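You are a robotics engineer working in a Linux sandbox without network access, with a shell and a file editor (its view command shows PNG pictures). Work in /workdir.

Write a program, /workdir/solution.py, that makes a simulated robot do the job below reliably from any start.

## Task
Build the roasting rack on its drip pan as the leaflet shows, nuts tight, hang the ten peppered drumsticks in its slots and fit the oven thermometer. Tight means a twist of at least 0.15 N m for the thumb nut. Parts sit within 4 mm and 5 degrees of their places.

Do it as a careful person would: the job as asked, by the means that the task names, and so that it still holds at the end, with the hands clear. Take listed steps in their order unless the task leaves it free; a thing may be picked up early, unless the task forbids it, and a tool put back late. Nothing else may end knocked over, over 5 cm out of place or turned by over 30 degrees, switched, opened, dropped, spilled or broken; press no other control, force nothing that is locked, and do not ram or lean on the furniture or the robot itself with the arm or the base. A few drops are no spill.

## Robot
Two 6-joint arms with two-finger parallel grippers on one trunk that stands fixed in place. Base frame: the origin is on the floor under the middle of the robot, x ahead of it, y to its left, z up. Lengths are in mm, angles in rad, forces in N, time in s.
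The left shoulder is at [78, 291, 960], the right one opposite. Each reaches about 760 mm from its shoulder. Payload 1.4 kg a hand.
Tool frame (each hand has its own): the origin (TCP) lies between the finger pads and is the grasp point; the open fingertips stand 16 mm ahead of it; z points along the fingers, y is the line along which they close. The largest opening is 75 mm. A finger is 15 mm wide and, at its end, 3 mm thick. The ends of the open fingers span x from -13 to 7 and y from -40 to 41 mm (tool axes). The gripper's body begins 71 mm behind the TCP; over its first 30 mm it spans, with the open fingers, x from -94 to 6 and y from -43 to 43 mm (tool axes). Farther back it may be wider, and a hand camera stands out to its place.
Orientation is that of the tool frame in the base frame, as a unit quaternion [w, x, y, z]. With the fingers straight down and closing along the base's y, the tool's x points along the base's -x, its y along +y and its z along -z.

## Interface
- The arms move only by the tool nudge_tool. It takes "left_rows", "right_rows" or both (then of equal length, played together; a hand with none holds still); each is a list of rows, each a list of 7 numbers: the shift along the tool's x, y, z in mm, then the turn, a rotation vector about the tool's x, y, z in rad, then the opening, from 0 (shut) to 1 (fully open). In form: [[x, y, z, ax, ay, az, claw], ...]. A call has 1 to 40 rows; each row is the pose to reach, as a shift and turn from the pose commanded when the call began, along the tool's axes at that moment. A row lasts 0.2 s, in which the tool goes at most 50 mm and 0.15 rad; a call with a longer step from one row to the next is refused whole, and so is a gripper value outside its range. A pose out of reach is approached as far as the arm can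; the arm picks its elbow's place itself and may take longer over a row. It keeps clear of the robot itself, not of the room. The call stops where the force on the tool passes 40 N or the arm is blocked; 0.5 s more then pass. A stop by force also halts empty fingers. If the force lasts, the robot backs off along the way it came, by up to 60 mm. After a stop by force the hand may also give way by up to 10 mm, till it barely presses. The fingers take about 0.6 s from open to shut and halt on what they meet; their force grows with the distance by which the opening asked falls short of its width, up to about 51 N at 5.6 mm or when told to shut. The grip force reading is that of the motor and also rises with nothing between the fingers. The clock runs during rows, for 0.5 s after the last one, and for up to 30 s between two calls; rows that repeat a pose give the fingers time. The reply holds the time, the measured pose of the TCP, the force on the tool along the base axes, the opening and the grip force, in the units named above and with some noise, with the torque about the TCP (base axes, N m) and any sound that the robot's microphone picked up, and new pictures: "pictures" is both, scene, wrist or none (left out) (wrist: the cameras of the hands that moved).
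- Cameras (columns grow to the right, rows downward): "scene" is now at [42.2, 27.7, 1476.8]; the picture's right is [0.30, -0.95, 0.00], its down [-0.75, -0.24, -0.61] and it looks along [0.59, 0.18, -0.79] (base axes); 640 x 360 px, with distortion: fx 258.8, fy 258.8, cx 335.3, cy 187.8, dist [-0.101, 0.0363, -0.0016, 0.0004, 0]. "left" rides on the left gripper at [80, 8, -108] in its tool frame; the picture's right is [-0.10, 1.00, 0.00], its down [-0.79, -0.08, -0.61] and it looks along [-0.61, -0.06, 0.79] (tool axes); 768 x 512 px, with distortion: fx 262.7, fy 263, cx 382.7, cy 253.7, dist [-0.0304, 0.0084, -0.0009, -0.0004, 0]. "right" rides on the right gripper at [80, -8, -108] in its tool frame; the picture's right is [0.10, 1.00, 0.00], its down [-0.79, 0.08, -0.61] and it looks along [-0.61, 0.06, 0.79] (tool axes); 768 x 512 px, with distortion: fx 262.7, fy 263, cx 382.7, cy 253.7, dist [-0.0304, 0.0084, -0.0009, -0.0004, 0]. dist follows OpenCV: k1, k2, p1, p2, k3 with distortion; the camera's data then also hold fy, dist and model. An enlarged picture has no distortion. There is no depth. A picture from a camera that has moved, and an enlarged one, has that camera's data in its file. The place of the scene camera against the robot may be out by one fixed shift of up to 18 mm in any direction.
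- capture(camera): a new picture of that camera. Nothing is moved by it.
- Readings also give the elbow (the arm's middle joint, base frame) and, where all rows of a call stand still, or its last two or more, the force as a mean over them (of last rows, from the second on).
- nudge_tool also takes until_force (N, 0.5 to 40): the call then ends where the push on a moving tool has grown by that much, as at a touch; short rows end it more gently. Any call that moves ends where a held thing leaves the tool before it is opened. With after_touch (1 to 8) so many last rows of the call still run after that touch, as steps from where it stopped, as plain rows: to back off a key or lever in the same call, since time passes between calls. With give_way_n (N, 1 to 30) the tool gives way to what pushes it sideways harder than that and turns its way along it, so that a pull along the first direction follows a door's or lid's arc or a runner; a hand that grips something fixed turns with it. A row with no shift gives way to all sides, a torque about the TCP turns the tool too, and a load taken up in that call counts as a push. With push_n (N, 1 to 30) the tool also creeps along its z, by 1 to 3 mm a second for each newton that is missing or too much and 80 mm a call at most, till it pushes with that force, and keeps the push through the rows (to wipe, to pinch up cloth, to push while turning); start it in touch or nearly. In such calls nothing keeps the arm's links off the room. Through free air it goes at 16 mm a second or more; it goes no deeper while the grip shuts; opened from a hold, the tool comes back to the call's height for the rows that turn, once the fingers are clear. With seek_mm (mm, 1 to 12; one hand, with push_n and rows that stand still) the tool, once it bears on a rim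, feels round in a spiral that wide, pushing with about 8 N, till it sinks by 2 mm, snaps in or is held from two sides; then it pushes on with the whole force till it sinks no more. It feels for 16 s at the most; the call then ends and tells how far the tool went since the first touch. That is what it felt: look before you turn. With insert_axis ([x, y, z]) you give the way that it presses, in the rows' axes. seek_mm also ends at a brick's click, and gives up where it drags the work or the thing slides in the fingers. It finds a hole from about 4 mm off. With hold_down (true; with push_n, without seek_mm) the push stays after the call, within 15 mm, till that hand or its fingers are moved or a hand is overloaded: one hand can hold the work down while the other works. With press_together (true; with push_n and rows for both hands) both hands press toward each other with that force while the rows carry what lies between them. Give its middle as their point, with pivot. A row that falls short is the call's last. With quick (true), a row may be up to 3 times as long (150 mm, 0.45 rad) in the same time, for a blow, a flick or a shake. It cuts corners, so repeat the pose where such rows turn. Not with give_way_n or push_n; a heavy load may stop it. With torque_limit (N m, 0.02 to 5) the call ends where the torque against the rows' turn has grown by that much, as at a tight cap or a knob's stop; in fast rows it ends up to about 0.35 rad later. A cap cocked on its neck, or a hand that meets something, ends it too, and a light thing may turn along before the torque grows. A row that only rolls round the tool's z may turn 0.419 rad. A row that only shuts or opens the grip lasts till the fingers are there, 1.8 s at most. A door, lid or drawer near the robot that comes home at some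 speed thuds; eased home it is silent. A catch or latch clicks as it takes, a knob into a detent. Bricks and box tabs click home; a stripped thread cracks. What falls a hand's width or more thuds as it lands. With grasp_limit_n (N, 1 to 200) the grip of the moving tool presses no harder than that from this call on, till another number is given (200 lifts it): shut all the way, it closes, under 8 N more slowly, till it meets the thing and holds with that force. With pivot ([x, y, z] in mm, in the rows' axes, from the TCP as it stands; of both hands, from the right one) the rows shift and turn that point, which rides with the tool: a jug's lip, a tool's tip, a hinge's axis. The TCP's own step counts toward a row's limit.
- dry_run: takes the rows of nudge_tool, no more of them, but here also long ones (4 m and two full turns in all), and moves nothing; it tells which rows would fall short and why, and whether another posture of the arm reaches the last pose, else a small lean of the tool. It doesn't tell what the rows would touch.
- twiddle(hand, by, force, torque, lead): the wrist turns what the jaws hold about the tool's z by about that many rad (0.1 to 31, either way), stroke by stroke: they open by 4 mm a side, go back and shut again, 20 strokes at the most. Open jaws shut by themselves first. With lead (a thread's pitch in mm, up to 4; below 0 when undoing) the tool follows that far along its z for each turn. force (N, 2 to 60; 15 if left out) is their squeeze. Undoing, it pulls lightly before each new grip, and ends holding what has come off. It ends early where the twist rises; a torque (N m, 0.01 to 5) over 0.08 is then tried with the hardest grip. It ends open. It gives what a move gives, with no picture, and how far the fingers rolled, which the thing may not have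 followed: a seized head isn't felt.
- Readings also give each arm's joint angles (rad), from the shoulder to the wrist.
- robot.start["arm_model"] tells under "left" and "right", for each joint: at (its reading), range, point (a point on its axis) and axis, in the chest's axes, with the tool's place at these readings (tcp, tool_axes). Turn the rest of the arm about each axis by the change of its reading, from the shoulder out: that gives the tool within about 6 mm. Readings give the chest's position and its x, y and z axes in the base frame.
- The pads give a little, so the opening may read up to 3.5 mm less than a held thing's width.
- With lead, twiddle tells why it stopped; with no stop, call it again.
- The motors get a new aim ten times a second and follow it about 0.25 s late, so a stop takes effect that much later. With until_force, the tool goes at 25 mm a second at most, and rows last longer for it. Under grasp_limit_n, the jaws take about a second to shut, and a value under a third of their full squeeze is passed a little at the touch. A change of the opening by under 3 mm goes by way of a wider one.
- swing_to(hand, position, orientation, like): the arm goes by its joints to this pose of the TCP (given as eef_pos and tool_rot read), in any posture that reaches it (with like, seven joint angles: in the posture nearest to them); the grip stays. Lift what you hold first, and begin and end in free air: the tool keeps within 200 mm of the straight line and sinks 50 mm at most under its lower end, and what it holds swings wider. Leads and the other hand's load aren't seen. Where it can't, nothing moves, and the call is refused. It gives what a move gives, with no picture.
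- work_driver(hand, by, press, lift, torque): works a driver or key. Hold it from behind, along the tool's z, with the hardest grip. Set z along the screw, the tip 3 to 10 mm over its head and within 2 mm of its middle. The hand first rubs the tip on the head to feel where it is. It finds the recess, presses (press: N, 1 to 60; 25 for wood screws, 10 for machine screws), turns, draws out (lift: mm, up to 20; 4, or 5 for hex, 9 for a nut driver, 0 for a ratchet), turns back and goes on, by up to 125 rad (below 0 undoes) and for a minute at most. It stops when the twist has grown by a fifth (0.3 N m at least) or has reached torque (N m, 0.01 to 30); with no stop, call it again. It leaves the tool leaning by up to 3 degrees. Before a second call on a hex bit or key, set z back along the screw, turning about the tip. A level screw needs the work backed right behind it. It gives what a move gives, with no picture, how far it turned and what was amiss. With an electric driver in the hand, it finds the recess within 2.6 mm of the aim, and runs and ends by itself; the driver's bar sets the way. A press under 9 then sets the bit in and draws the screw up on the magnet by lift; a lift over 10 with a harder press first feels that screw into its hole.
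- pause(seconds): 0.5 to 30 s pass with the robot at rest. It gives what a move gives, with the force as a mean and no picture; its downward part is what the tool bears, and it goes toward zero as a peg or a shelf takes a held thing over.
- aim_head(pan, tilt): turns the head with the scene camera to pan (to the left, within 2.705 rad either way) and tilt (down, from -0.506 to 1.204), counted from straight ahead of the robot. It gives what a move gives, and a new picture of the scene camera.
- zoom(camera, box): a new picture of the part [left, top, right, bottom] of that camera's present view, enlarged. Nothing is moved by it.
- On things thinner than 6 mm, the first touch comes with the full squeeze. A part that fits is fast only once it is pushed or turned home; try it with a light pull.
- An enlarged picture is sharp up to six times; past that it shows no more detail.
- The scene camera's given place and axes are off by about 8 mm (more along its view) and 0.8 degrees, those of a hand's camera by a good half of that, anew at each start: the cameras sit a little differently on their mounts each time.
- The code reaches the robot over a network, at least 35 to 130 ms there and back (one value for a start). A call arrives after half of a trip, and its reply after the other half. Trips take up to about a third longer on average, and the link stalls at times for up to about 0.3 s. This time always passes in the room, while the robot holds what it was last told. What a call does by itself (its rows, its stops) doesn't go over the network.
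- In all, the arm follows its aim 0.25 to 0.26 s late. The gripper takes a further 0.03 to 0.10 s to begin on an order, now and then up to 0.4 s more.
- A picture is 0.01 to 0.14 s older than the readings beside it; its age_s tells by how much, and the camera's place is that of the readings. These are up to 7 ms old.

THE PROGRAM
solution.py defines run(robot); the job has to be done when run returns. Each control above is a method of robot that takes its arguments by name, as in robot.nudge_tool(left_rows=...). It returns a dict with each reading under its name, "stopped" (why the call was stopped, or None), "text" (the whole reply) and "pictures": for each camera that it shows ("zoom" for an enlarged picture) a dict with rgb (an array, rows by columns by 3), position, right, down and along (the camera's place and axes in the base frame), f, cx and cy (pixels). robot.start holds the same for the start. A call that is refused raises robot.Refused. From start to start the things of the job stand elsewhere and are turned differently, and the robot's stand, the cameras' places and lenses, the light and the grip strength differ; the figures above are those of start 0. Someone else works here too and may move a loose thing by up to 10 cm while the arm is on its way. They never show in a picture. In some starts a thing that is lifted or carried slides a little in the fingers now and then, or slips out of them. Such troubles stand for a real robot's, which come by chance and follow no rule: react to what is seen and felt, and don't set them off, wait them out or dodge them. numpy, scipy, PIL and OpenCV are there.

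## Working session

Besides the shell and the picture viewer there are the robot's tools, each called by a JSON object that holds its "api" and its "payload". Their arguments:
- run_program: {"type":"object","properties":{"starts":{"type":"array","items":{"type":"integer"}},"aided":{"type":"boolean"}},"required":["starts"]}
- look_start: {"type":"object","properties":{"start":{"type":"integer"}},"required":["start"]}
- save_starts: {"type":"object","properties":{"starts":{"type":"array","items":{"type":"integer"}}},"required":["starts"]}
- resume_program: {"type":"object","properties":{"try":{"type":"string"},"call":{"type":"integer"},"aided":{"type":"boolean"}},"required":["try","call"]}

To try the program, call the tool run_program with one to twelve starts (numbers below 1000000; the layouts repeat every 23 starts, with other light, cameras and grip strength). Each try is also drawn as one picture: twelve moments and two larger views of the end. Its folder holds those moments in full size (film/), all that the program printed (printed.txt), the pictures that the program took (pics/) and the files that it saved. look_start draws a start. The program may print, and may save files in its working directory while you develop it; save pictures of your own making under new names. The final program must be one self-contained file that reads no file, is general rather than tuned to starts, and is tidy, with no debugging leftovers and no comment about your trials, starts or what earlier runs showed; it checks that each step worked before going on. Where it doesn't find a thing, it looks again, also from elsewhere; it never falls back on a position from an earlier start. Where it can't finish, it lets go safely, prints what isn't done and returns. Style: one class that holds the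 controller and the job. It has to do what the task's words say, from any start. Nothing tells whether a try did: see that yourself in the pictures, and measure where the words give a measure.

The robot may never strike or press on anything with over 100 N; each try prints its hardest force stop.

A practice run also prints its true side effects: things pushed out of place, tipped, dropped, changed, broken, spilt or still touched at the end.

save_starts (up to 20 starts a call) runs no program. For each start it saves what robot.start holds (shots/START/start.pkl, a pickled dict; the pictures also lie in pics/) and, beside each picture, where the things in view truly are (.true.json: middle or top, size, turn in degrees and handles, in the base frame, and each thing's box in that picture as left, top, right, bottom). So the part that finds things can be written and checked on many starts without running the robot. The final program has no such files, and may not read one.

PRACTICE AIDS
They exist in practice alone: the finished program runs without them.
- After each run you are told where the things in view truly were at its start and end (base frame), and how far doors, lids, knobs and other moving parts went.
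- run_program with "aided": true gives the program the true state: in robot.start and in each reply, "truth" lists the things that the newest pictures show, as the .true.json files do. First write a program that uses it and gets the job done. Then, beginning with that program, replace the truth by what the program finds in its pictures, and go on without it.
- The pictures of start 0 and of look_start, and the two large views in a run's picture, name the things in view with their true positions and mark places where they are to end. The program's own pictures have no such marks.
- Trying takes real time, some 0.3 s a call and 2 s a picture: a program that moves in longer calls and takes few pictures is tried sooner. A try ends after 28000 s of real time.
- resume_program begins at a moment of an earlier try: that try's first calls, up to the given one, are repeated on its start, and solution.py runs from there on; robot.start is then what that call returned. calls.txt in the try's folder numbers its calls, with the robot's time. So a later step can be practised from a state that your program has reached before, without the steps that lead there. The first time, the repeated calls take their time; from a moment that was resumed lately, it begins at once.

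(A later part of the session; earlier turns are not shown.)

{"api": "run_program", "payload": {"starts": [231,232,234,235,236,239,240,243,246,248,250,251], "aided": true}}

```text
start 231: the program ran to its end; ended at 2134 s after 1123 calls; force stops 0; side effects: none; picture: runs/025_start231/film.png
truly, at the start (base frame, mm): rack leg middle [405.0, -305.0, 833.0], turned -90.0 degrees; rack leg middle [405.0, -370.0, 833.0], turned -90.0 degrees; rack leg middle [470.0, -305.0, 833.0], turned -90.0 degrees; rack leg middle [470.0, -370.0, 833.0], turned -90.0 degrees; slotted plate middle [440.0, 395.0, 777.0], turned -90.0 degrees; chicken drumstick middle [299.0, 231.0, 766.0], turned 94.0 degrees; chicken drumstick middle [374.0, 231.0, 766.0], turned 87.0 degrees; chicken drumstick middle [438.0, 231.0, 766.0], turned 92.0 degrees; chicken drumstick middle [512.0, 231.0, 766.0], turned 86.0 degrees; chicken drumstick middle [575.0, 231.0, 766.0], turned 93.0 degrees; chicken drumstick middle [300.0, -171.0, 766.0], turned -92.0 degrees; chicken drumstick middle [374.0, -171.0, 766.0], turned -86.0 degrees; chicken drumstick middle [437.0, -171.0, 766.0], turned -93.0 degrees; chicken drumstick middle [512.0, -171.0, 766.0], turned -87.0 degrees; chicken drumstick middle [575.0, -171.0, 766.0], turned -94.0 degrees; oven thermometer middle [609.0, -346.0, 762.0], turned 93.0 degrees
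truly, at the end (base frame, mm): rack leg middle [297.0, -14.0, 837.0], turned -4.0 degrees; rack leg middle [583.0, 75.0, 837.0], turned 87.0 degrees; rack leg middle [298.0, 76.0, 837.0], turned -4.0 degrees; slotted plate middle [440.0, 30.0, 919.0], turned -90.0 degrees; chicken drumstick middle [547.0, 73.0, 858.0], turned -38.0 degrees; chicken drumstick middle [442.0, 75.0, 858.0], turned -90.0 degrees; chicken drumstick middle [496.0, 75.0, 858.0], turned -90.0 degrees; chicken drumstick middle [386.0, 72.0, 858.0], turned -91.0 degrees; chicken drumstick middle [331.0, 72.0, 858.0], turned -46.0 degrees; chicken drumstick middle [548.0, -17.0, 858.0], turned 40.0 degrees; chicken drumstick middle [439.0, -13.0, 858.0], turned 89.0 degrees; chicken drumstick middle [492.0, -13.0, 858.0], turned 76.0 degrees; chicken drumstick middle [385.0, -14.0, 858.0], turned 92.0 degrees; chicken drumstick middle [332.0, -11.0, 858.0], turned 44.0 degrees; oven thermometer middle [441.0, 30.0, 908.0], turned 49.0 degrees; thumb nut middle [297.0, -14.0, 914.0], turned 136.0 degrees
The rack is built, with its nuts tight, the drumsticks hung and the thermometer fitted.
[]

start 232: the program ran to its end; ended at 2343 s after 1212 calls; force stops 0; side effects: none; picture: runs/025_start232/film.png
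truly, at the start (base frame, mm): rack leg middle [405.0, -205.0, 833.0], turned -90.0 degrees; rack leg middle [405.0, -270.0, 833.0], turned -90.0 degrees; rack leg middle [470.0, -205.0, 833.0], turned -90.0 degrees; rack leg middle [470.0, -270.0, 833.0], turned -90.0 degrees; slotted plate middle [440.0, 495.0, 777.0], turned -90.0 degrees; chicken drumstick middle [299.0, 331.0, 766.0], turned 94.0 degrees; chicken drumstick middle [374.0, 331.0, 766.0], turned 87.0 degrees; chicken drumstick middle [438.0, 331.0, 766.0], turned 92.0 degrees; chicken drumstick middle [512.0, 331.0, 766.0], turned 86.0 degrees; chicken drumstick middle [575.0, 331.0, 766.0], turned 93.0 degrees; chicken drumstick middle [300.0, -71.0, 766.0], turned -92.0 degrees; chicken drumstick middle [374.0, -71.0, 766.0], turned -86.0 degrees; chicken drumstick middle [437.0, -71.0, 766.0], turned -93.0 degrees; chicken drumstick middle [512.0, -71.0, 766.0], turned -87.0 degrees; chicken drumstick middle [575.0, -71.0, 766.0], turned -94.0 degrees; oven thermometer middle [635.0, -196.0, 758.0], turned -168.0 degrees
truly, at the end (base frame, mm): rack leg middle [296.0, 176.0, 837.0], turned -2.0 degrees; rack leg middle [297.0, 86.0, 837.0], turned -4.0 degrees; rack leg middle [582.0, 88.0, 837.0], turned 89.0 degrees; slotted plate middle [440.0, 131.0, 919.0], turned -89.0 degrees; chicken drumstick middle [494.0, 177.0, 858.0], turned -88.0 degrees; chicken drumstick middle [440.0, 176.0, 858.0], turned -90.0 degrees; chicken drumstick middle [547.0, 176.0, 858.0], turned -36.0 degrees; chicken drumstick middle [386.0, 174.0, 858.0], turned -90.0 degrees; chicken drumstick middle [333.0, 174.0, 858.0], turned -43.0 degrees; chicken drumstick middle [546.0, 85.0, 858.0], turned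 37.0 degrees; chicken drumstick middle [439.0, 89.0, 858.0], turned 81.0 degrees; chicken drumstick middle [494.0, 85.0, 858.0], turned 76.0 degrees; chicken drumstick middle [385.0, 86.0, 858.0], turned 89.0 degrees; chicken drumstick middle [332.0, 87.0, 858.0], turned 45.0 degrees; oven thermometer middle [441.0, 131.0, 908.0], turned -57.0 degrees; thumb nut middle [583.0, 177.0, 914.0], turned -23.0 degrees
The rack is built, with its nuts tight, the drumsticks hung and the thermometer fitted.
[]

start 234: the program ran to its end; ended at 2712 s after 1441 calls; force stops 0; side effects: none; picture: runs/025_start234/film.png
truly, at the start (base frame, mm): rack leg middle [405.0, -255.0, 833.0], turned -90.0 degrees; rack leg middle [405.0, -320.0, 833.0], turned -90.0 degrees; rack leg middle [470.0, -255.0, 833.0], turned -90.0 degrees; rack leg middle [470.0, -320.0, 833.0], turned -90.0 degrees; slotted plate middle [440.0, 445.0, 777.0], turned -90.0 degrees; chicken drumstick middle [299.0, 281.0, 766.0], turned 94.0 degrees; chicken drumstick middle [374.0, 281.0, 766.0], turned 87.0 degrees; chicken drumstick middle [438.0, 281.0, 766.0], turned 92.0 degrees; chicken drumstick middle [512.0, 281.0, 766.0], turned 86.0 degrees; chicken drumstick middle [575.0, 281.0, 766.0], turned 93.0 degrees; chicken drumstick middle [300.0, -121.0, 766.0], turned -92.0 degrees; chicken drumstick middle [374.0, -121.0, 766.0], turned -86.0 degrees; chicken drumstick middle [437.0, -121.0, 766.0], turned -93.0 degrees; chicken drumstick middle [512.0, -121.0, 766.0], turned -87.0 degrees; chicken drumstick middle [575.0, -121.0, 766.0], turned -94.0 degrees; oven thermometer middle [530.0, -255.0, 772.0], turned -51.0 degrees
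truly, at the end (base frame, mm): rack leg middle [296.0, 35.0, 837.0], turned -4.0 degrees; rack leg middle [296.0, 125.0, 837.0], turned -1.0 degrees; slotted plate middle [440.0, 79.0, 919.0], turned -90.0 degrees; chicken drumstick middle [549.0, 124.0, 858.0], turned -36.0 degrees; chicken drumstick middle [442.0, 124.0, 858.0], turned -90.0 degrees; chicken drumstick middle [496.0, 125.0, 858.0], turned -82.0 degrees; chicken drumstick middle [386.0, 122.0, 858.0], turned -91.0 degrees; chicken drumstick middle [334.0, 122.0, 858.0], turned -44.0 degrees; chicken drumstick middle [546.0, 38.0, 858.0], turned 33.0 degrees; chicken drumstick middle [440.0, 35.0, 858.0], turned 90.0 degrees; chicken drumstick middle [492.0, 35.0, 858.0], turned 85.0 degrees; chicken drumstick middle [384.0, 37.0, 858.0], turned 93.0 degrees; chicken drumstick middle [330.0, 34.0, 858.0], turned 46.0 degrees; oven thermometer middle [440.0, 80.0, 908.0], turned 124.0 degrees; thumb nut middle [296.0, 125.0, 914.0], turned -3.0 degrees; thumb nut middle [296.0, 35.0, 914.0], turned -125.0 degrees
The rack is built, with its nuts tight, the drumsticks hung and the thermometer fitted.
[]

start 235: the program ran to its end; ended at 3094 s after 1514 calls; force stops 0; side effects: none; picture: runs/025_start235/film.png
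truly, at the start (base frame, mm): rack leg middle [455.0, -205.0, 833.0], turned -90.0 degrees; rack leg middle [455.0, -270.0, 833.0], turned -90.0 degrees; rack leg middle [520.0, -205.0, 833.0], turned -90.0 degrees; rack leg middle [520.0, -270.0, 833.0], turned -90.0 degrees; slotted plate middle [490.0, 495.0, 777.0], turned -90.0 degrees; chicken drumstick middle [349.0, 331.0, 766.0], turned 94.0 degrees; chicken drumstick middle [424.0, 331.0, 766.0], turned 87.0 degrees; chicken drumstick middle [488.0, 331.0, 766.0], turned 92.0 degrees; chicken drumstick middle [562.0, 331.0, 766.0], turned 86.0 degrees; chicken drumstick middle [625.0, 331.0, 766.0], turned 93.0 degrees; chicken drumstick middle [350.0, -71.0, 766.0], turned -92.0 degrees; chicken drumstick middle [424.0, -71.0, 766.0], turned -86.0 degrees; chicken drumstick middle [487.0, -71.0, 766.0], turned -93.0 degrees; chicken drumstick middle [562.0, -71.0, 766.0], turned -87.0 degrees; chicken drumstick middle [625.0, -71.0, 766.0], turned -94.0 degrees; oven thermometer middle [289.0, -444.0, 780.0], turned 160.0 degrees
truly, at the end (base frame, mm): rack leg middle [347.0, 85.0, 837.0], turned -4.0 degrees; rack leg middle [634.0, 174.0, 837.0], turned 86.0 degrees; rack leg middle [347.0, 175.0, 837.0], turned -4.0 degrees; rack leg middle [633.0, 84.0, 837.0], turned 86.0 degrees; slotted plate middle [491.0, 130.0, 919.0], turned -91.0 degrees; chicken drumstick middle [544.0, 174.0, 858.0], turned -60.0 degrees; chicken drumstick middle [491.0, 174.0, 858.0], turned -82.0 degrees; chicken drumstick middle [598.0, 172.0, 858.0], turned -38.0 degrees; chicken drumstick middle [436.0, 174.0, 858.0], turned -90.0 degrees; chicken drumstick middle [381.0, 175.0, 858.0], turned -44.0 degrees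; chicken drumstick middle [596.0, 84.0, 858.0], turned 39.0 degrees; chicken drumstick middle [491.0, 87.0, 858.0], turned 82.0 degrees; chicken drumstick middle [545.0, 82.0, 858.0], turned 54.0 degrees; chicken drumstick middle [438.0, 87.0, 858.0], turned 90.0 degrees; chicken drumstick middle [382.0, 86.0, 858.0], turned 44.0 degrees; oven thermometer middle [492.0, 129.0, 908.0], turned 131.0 degrees
The rack is built, with its nuts tight, the drumsticks hung and the thermometer fitted.
[]

start 236: the program ran to its end; ended at 2220 s after 1026 calls; force stops 0; side effects: none; picture: runs/025_start236/film.png
truly, at the start (base frame, mm): rack leg middle [355.0, -305.0, 833.0], turned -90.0 degrees; rack leg middle [355.0, -370.0, 833.0], turned -90.0 degrees; rack leg middle [420.0, -305.0, 833.0], turned -90.0 degrees; rack leg middle [420.0, -370.0, 833.0], turned -90.0 degrees; slotted plate middle [390.0, 395.0, 777.0], turned -90.0 degrees; chicken drumstick middle [248.0, 231.0, 766.0], turned 94.0 degrees; chicken drumstick middle [323.0, 231.0, 766.0], turned 87.0 degrees; chicken drumstick middle [388.0, 231.0, 766.0], turned 92.0 degrees; chicken drumstick middle [462.0, 231.0, 766.0], turned 86.0 degrees; chicken drumstick middle [525.0, 231.0, 766.0], turned 93.0 degrees; chicken drumstick middle [250.0, -171.0, 766.0], turned -92.0 degrees; chicken drumstick middle [324.0, -171.0, 766.0], turned -86.0 degrees; chicken drumstick middle [388.0, -171.0, 766.0], turned -93.0 degrees; chicken drumstick middle [462.0, -171.0, 766.0], turned -87.0 degrees; chicken drumstick middle [525.0, -171.0, 766.0], turned -94.0 degrees; oven thermometer middle [541.0, -346.0, 772.0], turned 150.0 degrees
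truly, at the end (base frame, mm): rack leg middle [247.0, -14.0, 837.0], turned -4.0 degrees; rack leg middle [534.0, 75.0, 837.0], turned 88.0 degrees; rack leg middle [247.0, 76.0, 837.0], turned -3.0 degrees; slotted plate middle [390.0, 30.0, 919.0], turned -90.0 degrees; chicken drumstick middle [335.0, 74.0, 858.0], turned -89.0 degrees; chicken drumstick middle [444.0, 74.0, 858.0], turned -89.0 degrees; chicken drumstick middle [497.0, 74.0, 858.0], turned -37.0 degrees; chicken drumstick middle [282.0, 72.0, 858.0], turned -45.0 degrees; chicken drumstick middle [390.0, 74.0, 858.0], turned -92.0 degrees; chicken drumstick middle [500.0, -14.0, 858.0], turned 37.0 degrees; chicken drumstick middle [446.0, -16.0, 858.0], turned 92.0 degrees; chicken drumstick middle [392.0, -15.0, 858.0], turned 90.0 degrees; chicken drumstick middle [282.0, -14.0, 858.0], turned 43.0 degrees; chicken drumstick middle [337.0, -14.0, 858.0], turned 93.0 degrees; oven thermometer middle [391.0, 30.0, 908.0], turned 108.0 degrees; thumb nut middle [247.0, 76.0, 914.0], turned 31.0 degrees
The rack is built, with its nuts tight, the drumsticks hung and the thermometer fitted.
[]

start 239: the program ran to its end; ended at 2351 s after 1127 calls; force stops 0; side effects: none; picture: runs/025_start239/film.png
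truly, at the start (base frame, mm): rack leg middle [455.0, -305.0, 833.0], turned -90.0 degrees; rack leg middle [455.0, -370.0, 833.0], turned -90.0 degrees; rack leg middle [520.0, -305.0, 833.0], turned -90.0 degrees; rack leg middle [520.0, -370.0, 833.0], turned -90.0 degrees; slotted plate middle [490.0, 395.0, 777.0], turned -90.0 degrees; chicken drumstick middle [348.0, 231.0, 766.0], turned 94.0 degrees; chicken drumstick middle [423.0, 231.0, 766.0], turned 87.0 degrees; chicken drumstick middle [488.0, 231.0, 766.0], turned 92.0 degrees; chicken drumstick middle [562.0, 231.0, 766.0], turned 86.0 degrees; chicken drumstick middle [625.0, 231.0, 766.0], turned 93.0 degrees; chicken drumstick middle [350.0, -171.0, 766.0], turned -92.0 degrees; chicken drumstick middle [424.0, -171.0, 766.0], turned -86.0 degrees; chicken drumstick middle [488.0, -171.0, 766.0], turned -93.0 degrees; chicken drumstick middle [562.0, -171.0, 766.0], turned -87.0 degrees; chicken drumstick middle [625.0, -171.0, 766.0], turned -94.0 degrees; oven thermometer middle [657.0, -372.0, 758.0], turned -72.0 degrees
truly, at the end (base frame, mm): rack leg middle [633.0, 75.0, 837.0], turned -3.0 degrees; rack leg middle [633.0, -14.0, 837.0], turned -92.0 degrees; rack leg middle [347.0, 76.0, 837.0], turned -3.0 degrees; rack leg middle [347.0, -14.0, 837.0], turned -94.0 degrees; slotted plate middle [490.0, 30.0, 919.0], turned -90.0 degrees; chicken drumstick middle [492.0, 76.0, 858.0], turned -89.0 degrees; chicken drumstick middle [424.0, 232.0, 766.0], turned 87.0 degrees; chicken drumstick middle [598.0, 76.0, 858.0], turned -34.0 degrees; chicken drumstick middle [545.0, 76.0, 858.0], turned -57.0 degrees; chicken drumstick middle [625.0, 232.0, 766.0], turned 93.0 degrees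; chicken drumstick middle [350.0, -172.0, 766.0], turned -92.0 degrees; chicken drumstick middle [425.0, -172.0, 766.0], turned -86.0 degrees; chicken drumstick middle [487.0, -172.0, 766.0], turned -93.0 degrees; chicken drumstick middle [562.0, -172.0, 766.0], turned -87.0 degrees; chicken drumstick middle [625.0, -172.0, 766.0], turned -94.0 degrees; oven thermometer middle [657.0, -372.0, 758.0], turned -72.0 degrees
Stopped, since no drumstick is within reach. Not done: 7 drumstick, 1 thermometer.
['drumstick', 'drumstick', 'drumstick', 'drumstick', 'drumstick', 'drumstick', 'drumstick', 'thermometer']

start 240: the program ran to its end; ended at 1922 s after 1022 calls; force stops 0; side effects: none; picture: runs/025_start240/film.png
truly, at the start (base frame, mm): rack leg middle [455.0, -355.0, 833.0], turned -90.0 degrees; rack leg middle [455.0, -420.0, 833.0], turned -90.0 degrees; rack leg middle [520.0, -355.0, 833.0], turned -90.0 degrees; rack leg middle [520.0, -420.0, 833.0], turned -90.0 degrees; slotted plate middle [490.0, 345.0, 777.0], turned -90.0 degrees; chicken drumstick middle [349.0, 181.0, 766.0], turned 94.0 degrees; chicken drumstick middle [424.0, 181.0, 766.0], turned 87.0 degrees; chicken drumstick middle [488.0, 181.0, 766.0], turned 92.0 degrees; chicken drumstick middle [562.0, 181.0, 766.0], turned 86.0 degrees; chicken drumstick middle [625.0, 181.0, 766.0], turned 93.0 degrees; chicken drumstick middle [350.0, -221.0, 766.0], turned -92.0 degrees; chicken drumstick middle [424.0, -221.0, 766.0], turned -86.0 degrees; chicken drumstick middle [487.0, -221.0, 766.0], turned -93.0 degrees; chicken drumstick middle [562.0, -221.0, 766.0], turned -87.0 degrees; chicken drumstick middle [625.0, -221.0, 766.0], turned -94.0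 degrees; oven thermometer middle [781.0, -470.0, 780.0], turned 154.0 degrees
truly, at the end (base frame, mm): rack leg middle [632.0, 26.0, 837.0], turned -93.0 degrees; rack leg middle [347.0, -64.0, 837.0], turned -90.0 degrees; rack leg middle [632.0, -64.0, 837.0], turned -94.0 degrees; rack leg middle [346.0, 26.0, 837.0], turned -4.0 degrees; slotted plate middle [490.0, -20.0, 919.0], turned -90.0 degrees; chicken drumstick middle [349.0, 182.0, 766.0], turned 94.0 degrees; chicken drumstick middle [424.0, 182.0, 766.0], turned 87.0 degrees; chicken drumstick middle [488.0, 182.0, 766.0], turned 92.0 degrees; chicken drumstick middle [562.0, 182.0, 766.0], turned 86.0 degrees; chicken drumstick middle [625.0, 182.0, 766.0], turned 93.0 degrees; chicken drumstick middle [350.0, -222.0, 766.0], turned -92.0 degrees; chicken drumstick middle [424.0, -222.0, 766.0], turned -86.0 degrees; chicken drumstick middle [487.0, -222.0, 766.0], turned -93.0 degrees; chicken drumstick middle [562.0, -222.0, 766.0], turned -87.0 degrees; chicken drumstick middle [624.0, -222.0, 766.0], turned -94.0 degrees; oven thermometer middle [375.0, -412.0, 772.0], turned 0.0 degrees
Stopped, since a nut is no longer where it was. Not done: 1 nut, 10 drumstick, 1 thermometer.
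['nut', 'drumstick', 'drumstick', 'drumstick', 'drumstick', 'drumstick', 'drumstick', 'drumstick', 'drumstick', 'drumstick', 'drumstick', 'thermometer']

start 243: the program ran to its end; ended at 3029 s after 1460 calls; force stops 0; side effects: none; picture: runs/025_start243/film.png
truly, at the start (base frame, mm): rack leg middle [455.0, -305.0, 833.0], turned -90.0 degrees; rack leg middle [455.0, -370.0, 833.0], turned -90.0 degrees; rack leg middle [520.0, -305.0, 833.0], turned -90.0 degrees; rack leg middle [520.0, -370.0, 833.0], turned -90.0 degrees; slotted plate middle [490.0, 395.0, 777.0], turned -90.0 degrees; chicken drumstick middle [349.0, 231.0, 766.0], turned 94.0 degrees; chicken drumstick middle [424.0, 231.0, 766.0], turned 87.0 degrees; chicken drumstick middle [488.0, 231.0, 766.0], turned 92.0 degrees; chicken drumstick middle [562.0, 231.0, 766.0], turned 86.0 degrees; chicken drumstick middle [625.0, 231.0, 766.0], turned 93.0 degrees; chicken drumstick middle [350.0, -171.0, 766.0], turned -92.0 degrees; chicken drumstick middle [424.0, -171.0, 766.0], turned -86.0 degrees; chicken drumstick middle [487.0, -171.0, 766.0], turned -93.0 degrees; chicken drumstick middle [562.0, -171.0, 766.0], turned -87.0 degrees; chicken drumstick middle [625.0, -171.0, 766.0], turned -94.0 degrees; oven thermometer middle [496.0, -505.0, 780.0], turned -124.0 degrees
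truly, at the end (base frame, mm): rack leg middle [633.0, 75.0, 837.0], turned -2.0 degrees; rack leg middle [633.0, -14.0, 837.0], turned -90.0 degrees; rack leg middle [348.0, 76.0, 837.0], turned -4.0 degrees; rack leg middle [347.0, -14.0, 837.0], turned -94.0 degrees; slotted plate middle [491.0, 30.0, 919.0], turned -90.0 degrees; chicken drumstick middle [596.0, 74.0, 858.0], turned -38.0 degrees; chicken drumstick middle [490.0, 75.0, 858.0], turned -82.0 degrees; chicken drumstick middle [543.0, 74.0, 858.0], turned -68.0 degrees; chicken drumstick middle [436.0, 73.0, 858.0], turned -89.0 degrees; chicken drumstick middle [384.0, 76.0, 858.0], turned -46.0 degrees; chicken drumstick middle [598.0, -16.0, 858.0], turned 37.0 degrees; chicken drumstick middle [492.0, -16.0, 858.0], turned 73.0 degrees; chicken drumstick middle [546.0, -16.0, 858.0], turned 64.0 degrees; chicken drumstick middle [439.0, -14.0, 858.0], turned 88.0 degrees; chicken drumstick middle [382.0, -14.0, 858.0], turned 45.0 degrees; oven thermometer middle [491.0, 31.0, 908.0], turned -161.0 degrees
The rack is built, with its nuts tight, the drumsticks hung and the thermometer fitted.
[]

start 246: the program ran to its end; ended at 2667 s after 1307 calls; force stops 0; side effects: none; picture: runs/025_start246/film.png
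truly, at the start (base frame, mm): rack leg middle [455.0, -355.0, 833.0], turned -90.0 degrees; rack leg middle [455.0, -420.0, 833.0], turned -90.0 degrees; rack leg middle [520.0, -355.0, 833.0], turned -90.0 degrees; rack leg middle [520.0, -420.0, 833.0], turned -90.0 degrees; slotted plate middle [490.0, 345.0, 777.0], turned -90.0 degrees; chicken drumstick middle [349.0, 181.0, 766.0], turned 94.0 degrees; chicken drumstick middle [423.0, 181.0, 766.0], turned 87.0 degrees; chicken drumstick middle [488.0, 181.0, 766.0], turned 92.0 degrees; chicken drumstick middle [562.0, 181.0, 766.0], turned 86.0 degrees; chicken drumstick middle [625.0, 181.0, 766.0], turned 93.0 degrees; chicken drumstick middle [350.0, -221.0, 766.0], turned -92.0 degrees; chicken drumstick middle [424.0, -221.0, 766.0], turned -86.0 degrees; chicken drumstick middle [488.0, -221.0, 766.0], turned -93.0 degrees; chicken drumstick middle [562.0, -221.0, 766.0], turned -87.0 degrees; chicken drumstick middle [625.0, -221.0, 766.0], turned -94.0 degrees; oven thermometer middle [766.0, -437.0, 752.0], turned -114.0 degrees
truly, at the end (base frame, mm): rack leg middle [347.0, 26.0, 837.0], turned -4.0 degrees; rack leg middle [347.0, -64.0, 837.0], turned -94.0 degrees; slotted plate middle [491.0, -20.0, 919.0], turned -90.0 degrees; chicken drumstick middle [596.0, 24.0, 858.0], turned -36.0 degrees; chicken drumstick middle [490.0, 24.0, 858.0], turned -83.0 degrees; chicken drumstick middle [543.0, 24.0, 858.0], turned -62.0 degrees; chicken drumstick middle [435.0, 25.0, 858.0], turned -97.0 degrees; chicken drumstick middle [383.0, 25.0, 858.0], turned -44.0 degrees; chicken drumstick middle [599.0, -63.0, 858.0], turned 40.0 degrees; chicken drumstick middle [490.0, -63.0, 858.0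], turned 92.0 degrees; chicken drumstick middle [544.0, -64.0, 858.0], turned 53.0 degrees; chicken drumstick middle [438.0, -65.0, 858.0], turned 92.0 degrees; chicken drumstick middle [382.0, -65.0, 858.0], turned 41.0 degrees; oven thermometer middle [492.0, -20.0, 908.0], turned 139.0 degrees; thumb nut middle [633.0, -64.0, 914.0], turned -134.0 degrees; thumb nut middle [347.0, -64.0, 914.0], turned -157.0 degrees
The rack is built, with its nuts tight, the drumsticks hung and the thermometer fitted.
[]

start 248: the program ran to its end; ended at 2424 s after 1256 calls; force stops 0; side effects: none; picture: runs/025_start248/film.png
truly, at the start (base frame, mm): rack leg middle [355.0, -255.0, 833.0], turned -90.0 degrees; rack leg middle [355.0, -320.0, 833.0], turned -90.0 degrees; rack leg middle [420.0, -255.0, 833.0], turned -90.0 degrees; rack leg middle [420.0, -320.0, 833.0], turned -90.0 degrees; slotted plate middle [390.0, 445.0, 777.0], turned -90.0 degrees; chicken drumstick middle [249.0, 281.0, 766.0], turned 94.0 degrees; chicken drumstick middle [324.0, 281.0, 766.0], turned 87.0 degrees; chicken drumstick middle [388.0, 281.0, 766.0], turned 92.0 degrees; chicken drumstick middle [462.0, 281.0, 766.0], turned 86.0 degrees; chicken drumstick middle [525.0, 281.0, 766.0], turned 93.0 degrees; chicken drumstick middle [250.0, -121.0, 766.0], turned -92.0 degrees; chicken drumstick middle [324.0, -121.0, 766.0], turned -86.0 degrees; chicken drumstick middle [387.0, -121.0, 766.0], turned -93.0 degrees; chicken drumstick middle [462.0, -121.0, 766.0], turned -87.0 degrees; chicken drumstick middle [525.0, -121.0, 766.0], turned -94.0 degrees; oven thermometer middle [606.0, -130.0, 762.0], turned 46.0 degrees
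truly, at the end (base frame, mm): rack leg middle [247.0, 35.0, 837.0], turned -4.0 degrees; rack leg middle [247.0, 125.0, 837.0], turned -4.0 degrees; rack leg middle [533.0, 125.0, 837.0], turned 87.0 degrees; slotted plate middle [390.0, 80.0, 919.0], turned -90.0 degrees; chicken drumstick middle [282.0, 122.0, 858.0], turned -45.0 degrees; chicken drumstick middle [390.0, 122.0, 858.0], turned -90.0 degrees; chicken drumstick middle [446.0, 123.0, 858.0], turned -90.0 degrees; chicken drumstick middle [336.0, 122.0, 858.0], turned -88.0 degrees; chicken drumstick middle [500.0, 121.0, 858.0], turned -37.0 degrees; chicken drumstick middle [498.0, 36.0, 858.0], turned 38.0 degrees; chicken drumstick middle [444.0, 36.0, 858.0], turned 92.0 degrees; chicken drumstick middle [390.0, 36.0, 858.0], turned 90.0 degrees; chicken drumstick middle [336.0, 33.0, 858.0], turned 91.0 degrees; chicken drumstick middle [281.0, 37.0, 858.0], turned 46.0 degrees; oven thermometer middle [390.0, 79.0, 908.0], turned -64.0 degrees; thumb nut middle [533.0, 125.0, 914.0], turned -157.0 degrees
The rack is built, with its nuts tight, the drumsticks hung and the thermometer fitted.
[]

start 250: the program ran to its end; ended at 2364 s after 1203 calls; force stops 0; side effects: none; picture: runs/025_start250/film.png
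truly, at the start (base frame, mm): rack leg middle [405.0, -305.0, 833.0], turned -90.0 degrees; rack leg middle [405.0, -370.0, 833.0], turned -90.0 degrees; rack leg middle [470.0, -305.0, 833.0], turned -90.0 degrees; rack leg middle [470.0, -370.0, 833.0], turned -90.0 degrees; slotted plate middle [440.0, 395.0, 777.0], turned -90.0 degrees; chicken drumstick middle [299.0, 231.0, 766.0], turned 94.0 degrees; chicken drumstick middle [374.0, 231.0, 766.0], turned 87.0 degrees; chicken drumstick middle [438.0, 231.0, 766.0], turned 92.0 degrees; chicken drumstick middle [512.0, 231.0, 766.0], turned 86.0 degrees; chicken drumstick middle [575.0, 231.0, 766.0], turned 93.0 degrees; chicken drumstick middle [300.0, -171.0, 766.0], turned -92.0 degrees; chicken drumstick middle [374.0, -171.0, 766.0], turned -86.0 degrees; chicken drumstick middle [437.0, -171.0, 766.0], turned -93.0 degrees; chicken drumstick middle [512.0, -171.0, 766.0], turned -87.0 degrees; chicken drumstick middle [575.0, -171.0, 766.0], turned -94.0 degrees; oven thermometer middle [568.0, -503.0, 780.0], turned 100.0 degrees
truly, at the end (base frame, mm): rack leg middle [296.0, -14.0, 837.0], turned -4.0 degrees; rack leg middle [581.0, -15.0, 837.0], turned -91.0 degrees; rack leg middle [296.0, 75.0, 837.0], turned -1.0 degrees; slotted plate middle [440.0, 29.0, 919.0], turned -90.0 degrees; chicken drumstick middle [545.0, 74.0, 858.0], turned -33.0 degrees; chicken drumstick middle [440.0, 72.0, 858.0], turned -89.0 degrees; chicken drumstick middle [495.0, 76.0, 858.0], turned -90.0 degrees; chicken drumstick middle [387.0, 74.0, 858.0], turned -90.0 degrees; chicken drumstick middle [332.0, 73.0, 858.0], turned -45.0 degrees; chicken drumstick middle [550.0, -18.0, 858.0], turned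 43.0 degrees; chicken drumstick middle [438.0, -13.0, 858.0], turned 92.0 degrees; chicken drumstick middle [492.0, -14.0, 858.0], turned 84.0 degrees; chicken drumstick middle [386.0, -16.0, 858.0], turned 91.0 degrees; chicken drumstick middle [331.0, -14.0, 858.0], turned 45.0 degrees; oven thermometer middle [441.0, 29.0, 908.0], turned -12.0 degrees; thumb nut middle [581.0, -15.0, 914.0], turned -162.0 degrees
The rack is built, with its nuts tight, the drumsticks hung and the thermometer fitted.
[]

start 251: the program ran to its end; ended at 2746 s after 1406 calls; force stops 0; side effects: none; picture: runs/025_start251/film.png
truly, at the start (base frame, mm): rack leg middle [455.0, -305.0, 833.0], turned -90.0 degrees; rack leg middle [455.0, -370.0, 833.0], turned -90.0 degrees; rack leg middle [520.0, -305.0, 833.0], turned -90.0 degrees; rack leg middle [520.0, -370.0, 833.0], turned -90.0 degrees; slotted plate middle [490.0, 395.0, 777.0], turned -90.0 degrees; chicken drumstick middle [349.0, 231.0, 766.0], turned 94.0 degrees; chicken drumstick middle [424.0, 231.0, 766.0], turned 87.0 degrees; chicken drumstick middle [488.0, 231.0, 766.0], turned 92.0 degrees; chicken drumstick middle [562.0, 231.0, 766.0], turned 86.0 degrees; chicken drumstick middle [625.0, 231.0, 766.0], turned 93.0 degrees; chicken drumstick middle [350.0, -171.0, 766.0], turned -92.0 degrees; chicken drumstick middle [424.0, -171.0, 766.0], turned -86.0 degrees; chicken drumstick middle [487.0, -171.0, 766.0], turned -93.0 degrees; chicken drumstick middle [562.0, -171.0, 766.0], turned -87.0 degrees; chicken drumstick middle [625.0, -171.0, 766.0], turned -94.0 degrees; oven thermometer middle [338.0, -317.0, 772.0], turned -15.0 degrees
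truly, at the end (base frame, mm): rack leg middle [632.0, 75.0, 837.0], turned 89.0 degrees; rack leg middle [632.0, -14.0, 837.0], turned -91.0 degrees; rack leg middle [347.0, 75.0, 837.0], turned -1.0 degrees; rack leg middle [346.0, -15.0, 837.0], turned -4.0 degrees; slotted plate middle [489.0, 31.0, 919.0], turned -90.0 degrees; chicken drumstick middle [595.0, 74.0, 858.0], turned -38.0 degrees; chicken drumstick middle [492.0, 75.0, 858.0], turned -91.0 degrees; chicken drumstick middle [542.0, 76.0, 858.0], turned -62.0 degrees; chicken drumstick middle [437.0, 76.0, 858.0], turned -91.0 degrees; chicken drumstick middle [384.0, 75.0, 858.0], turned -43.0 degrees; chicken drumstick middle [596.0, -15.0, 858.0], turned 36.0 degrees; chicken drumstick middle [488.0, -15.0, 858.0], turned 83.0 degrees; chicken drumstick middle [543.0, -16.0, 858.0], turned 74.0 degrees; chicken drumstick middle [435.0, -13.0, 858.0], turned 91.0 degrees; chicken drumstick middle [383.0, -14.0, 858.0], turned 45.0 degrees; oven thermometer middle [490.0, 31.0, 908.0], turned 124.0 degrees
The rack is built, with its nuts tight, the drumsticks hung and the thermometer fitted.
[]
```

```bash
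cd /workdir/runs; for r in 025_start*; do echo "== $r"; grep RECOVER $r/log.txt | sed -E "s/RECOVER (<run_path>.)?(Trouble: )?//; s/'insist', 'fit_with_checkpoints', 'fit', 'fit', //; s/'//g" | grep -v "drumstick sits" | cut -c1-170; echo "  reseats $(grep -c 'drumstick sits' $r/log.txt)"; done
```

```text
== 025_start231
  reseats 1
== 025_start232
  reseats 1
== 025_start234
[51 108s] a nut is no longer where it was [insist, make_room, reach_for, reach_for, close_look, close_look]
  reseats 5
== 025_start235
[132 253s] a pose is out of the left arms reach [push_in, mate, glide, travel]
[1401 2846s] no free way for the left arm [push_in, bring, set_down, travel, route, route, route, route]
[1418 2930s] no free way for the left arm [push_in, bring, set_down, travel, route, route, route, route]
  reseats 4
== 025_start236
[886 1954s] no thermometer is within reach [push_in, bring, next_move, clearing_move]
[913 2015s] no free way for the right arm [push_in, bring, set_down, travel, route, route, route, route]
  reseats 0
== 025_start239
[244 454s] a nut is no longer where it was [push_in, bring, reach_for, reach_for, close_look, close_look]
[1010 2171s] no drumstick is within reach [hang_drumstick, bring, next_move, clearing_move]
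[1023 2177s] no drumstick is within reach [hang_drumstick, bring, next_move, clearing_move]
[1036 2191s] no drumstick is within reach [hang_drumstick, bring, next_move, clearing_move]
[1057 2237s] no drumstick is within reach [hang_drumstick, bring, next_move, clearing_move]
[1075 2264s] no drumstick is within reach [hang_drumstick, bring, next_move, clearing_move]
[1091 2291s] no drumstick is within reach [hang_drumstick, bring, next_move, clearing_move]
[1107 2317s] no drumstick is within reach [hang_drumstick, bring, next_move, clearing_move]
[1123 2342s] no drumstick is within reach [hang_drumstick, bring, next_move, clearing_move]
  reseats 1
== 025_start240
[391 790s] the left arm was stopped: it cannot get there [tighten, test_stroke, test_stroke, swing_back, go_round, go_round, follow, send]
[425 864s] the left arm was stopped: it cannot get there [tighten, test_stroke, test_stroke, swing_back, go_round, go_round, follow, send]
[453 914s] the left arm was stopped: stopped in row 4 (left hand): the held thing left the tool; the commanded pose is now the measured one [tighten, test_stroke, test_st
[483 968s] the left arm was stopped: it cannot get there [tighten, test_stroke, test_stroke, swing_back, go_round, go_round, follow, send]
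[829 1666s] a nut is no longer where it was [push_in, bring, reach_for, reach_for, close_look, close_look]
[853 1688s] a nut is no longer where it was [push_in, bring, reach_for, reach_for, close_look, close_look]
[877 1709s] a nut is no longer where it was [push_in, bring, reach_for, reach_for, close_look, close_look]
[915 1782s] no nut is within reach [push_in, bring, next_move, clearing_move]
[939 1808s] a nut is no longer where it was [push_in, bring, reach_for, reach_for, close_look, close_look]
[963 1830s] no nut is within reach [push_in, bring, next_move, clearing_move]
[986 1856s] no nut is within reach [push_in, bring, next_move, clearing_move]
[1018 1911s] a nut is no longer where it was [push_in, bring, reach_for, reach_for, close_look, close_look]
  reseats 0
== 025_start243
[1335 2782s] no free way for the right arm [push_in, bring, set_down, travel, route, route, route, route]
  reseats 2
== 025_start246
[143 253s] a pose is out of the right arms reach [push_in, mate, glide, travel]
[1149 2382s] no thermometer is within reach [push_in, bring, next_move, clearing_move]
[1170 2426s] a thermometer is no longer where it was [push_in, bring, reach_for, reach_for, close_look, close_look]
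  reseats 0
== 025_start248
[239 438s] the right arm was stopped: stopped in row 6 (right hand): the held thing left the tool; the commanded pose is now the measured one [push_in, bring, set_down, t
[343 698s] the left arm was stopped: it cannot get there [tighten, test_stroke, test_stroke, swing_back, go_round, go_round, follow, send]
  reseats 6
== 025_start250
  reseats 5
== 025_start251
[933 1950s] the right arm was stopped: it cannot get there [tighten, test_stroke, test_stroke, swing_back, go_round, go_round, follow, send]
  reseats 2
```

View /workdir/runs/025_start250/film.png

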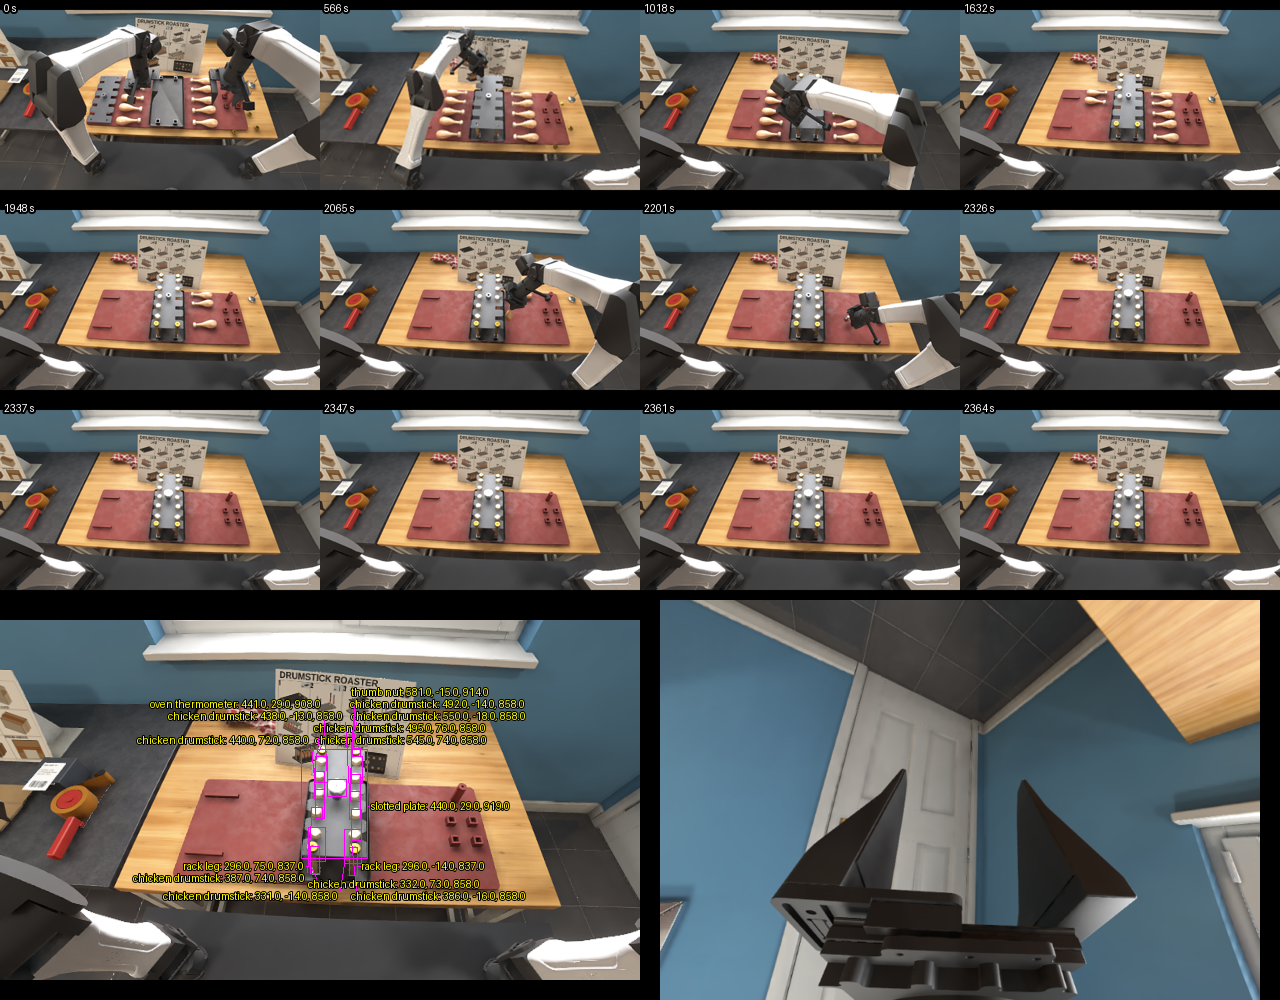

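```bash
cd /workdir/runs; grep -v "stops so far" 025_start239/log.txt | awk -F'[][ ]' '$2>=975 && $2<=1060' | cut -c1-250
```

```text
[975 2104s]   look left 116 0.71 [-0.4 -0.3  0.4] [ 0.1 -0.  -0.2]
[978 2112s]   settle 3 [0.3 0.3 2. ]
[985 2122s]   fitted drumstick scene 0.41 [ 54.1  45.6 906.8] off [ 0.1  1.1 -0.2] [-0.1 -0.2  0.7] TRUE [([55.0, 46.0, 858.0], -57.0, 0)]
[985 2122s] STEP drumstick [  0.   44.5 907. ]
[985 2122s] PICK left drumstick [-142.8  231.1  768.3] t93 y-86 at 8.0 d8 h-86 l37 r0 -> [  0.  44. 907.] t0 h-90 l29 r0
[989 2132s]   look left 132 0.52 [ 1.3 -0.1  1.1] [-0.2 -0.2  0.1]
[990 2132s]   close True [-143.6  232.4  768.8] t95 y-87
[994 2143s]   picked left [-146.3  221.7  928.5] F [-0.6 -0.9 -4.6] w 26.0
[995 2143s]   look left 133 0.68 [ 0.  -0.1  0.2] [-0. -0. -0.]
[995 2143s]   hold 93 0.69 [ 0.4 -0.1  0.3] [-0.5 12.5  0.8] w 26.0 tilt 12.6
[995 2143s]   straight h-90 l29 r0 -> h-90 l32 r0 askew 0.0 kn [ 0.2 -0.2  9.8]
[997 2147s]   look left 158 0.74 [-0.3 -0.1  0.4] [ 0. -0. -0.]
[997 2147s]   hold 90 0.66 [ 0.1 -0.2 -0. ] [-0.6 -0.1  1.1] w 26.0 tilt 0.2
[997 2147s]   straight h-90 l32 r0 -> h-90 l32 r0 askew 0.3 kn [ 0.3 -0.5  9.8]
[1000 2151s]   look left 120 0.62 [-0.   0.3 -0.2] [0.1 0.  0.1]
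[1003 2159s]   settle 3 [ 1.1  0.3 -0.1]
[1010 2171s]   fitted drumstick scene 0.40 [  0.3  45.9 907.5] off [0.3 1.4 0.5] [-0.  -0.2  1.2] TRUE [([2.0, 46.0, 858.0], -89.0, 0)]
[1010 2171s] STEP drumstick [-54.   44.5 907. ]
[1010 2171s] RECOVER <run_path>.Trouble: no drumstick is within reach ['insist', 'fit_with_checkpoints', 'fit', 'fit', 'hang_drumstick', 'bring', 'next_move', 'clearing_move']
[1012 2173s] STEP drumstick [-54.   44.5 907. ]
[1012 2173s]   reclaim?
[1015 2175s]   fitted drumstick scene 0.00 [-46.9  58.7 907.5] off [ 7.1 14.2  0.5] [ 0.  -0.   6.3] TRUE [([2.0, 46.0, 858.0], -89.0, 0)]
[1023 2177s] stock drumstick [  78.  -170.9  768.3] t93 y-76 [ 151.7 -217.8  768.3] t93 y96 [ -54.6 -170.2  768.3] t93 y-89
[1023 2177s] RECOVER <run_path>.Trouble: no drumstick is within reach ['insist', 'fit_with_checkpoints', 'fit', 'fit', 'hang_drumstick', 'bring', 'next_move', 'clearing_move']
[1025 2187s] STEP drumstick [-54.   44.5 907. ]
[1025 2187s]   reclaim?
[1028 2189s]   fitted drumstick scene 0.00 [-47.6  58.8 908. ] off [ 6.4 14.3  1. ] [ 0.1 -0.  12.1] TRUE [([2.0, 46.0, 858.0], -89.0, 0)]
[1036 2191s] stock drumstick [165.9 234.2 758.4] t93 y-102
[1036 2191s] RECOVER <run_path>.Trouble: no drumstick is within reach ['insist', 'fit_with_checkpoints', 'fit', 'fit', 'hang_drumstick', 'bring', 'next_move', 'clearing_move']
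[1038 2204s] STEP drumstick [-54.   44.5 907. ]
[1038 2204s]   reclaim?
[1041 2205s]   fitted drumstick scene 0.00 [-46.8  58.5 907.1] off [ 7.2 14.   0.1] [ 0.  -0.   8.9] TRUE [([2.0, 46.0, 858.0], -89.0, 0)]
[1049 2207s] stock drumstick 
[1050 2221s]   aim_hand [ 152. -218.  768.] right
[1053 2222s]   look right 85 0.52 [0.9 0.9 2.1] [ 0.3 -0.3  0.2]
[1054 2229s]   aim_hand [ 152. -218.  768.] right
[1055 2229s]   look right 42 0.61 [1.7 0.1 1.4] [ 0.  -0.4  0.1]
[1056 2237s]   aim_hand [ -55. -170.  768.] right
[1057 2237s]   look right 68 0.62 [ 1.  -0.3 -0.2] [-0.  -0.2 -0.1]
[1057 2237s]   hand found drumstick [-142.1 -233.4  768.2] t93 y87
[1057 2237s] RECOVER <run_path>.Trouble: no drumstick is within reach ['insist', 'fit_with_checkpoints', 'fit', 'fit', 'hang_drumstick', 'bring', 'next_move', 'clearing_move']
[1060 2245s] STEP drumstick [-54.   44.5 907. ]
[1060 2245s]   reclaim?
```

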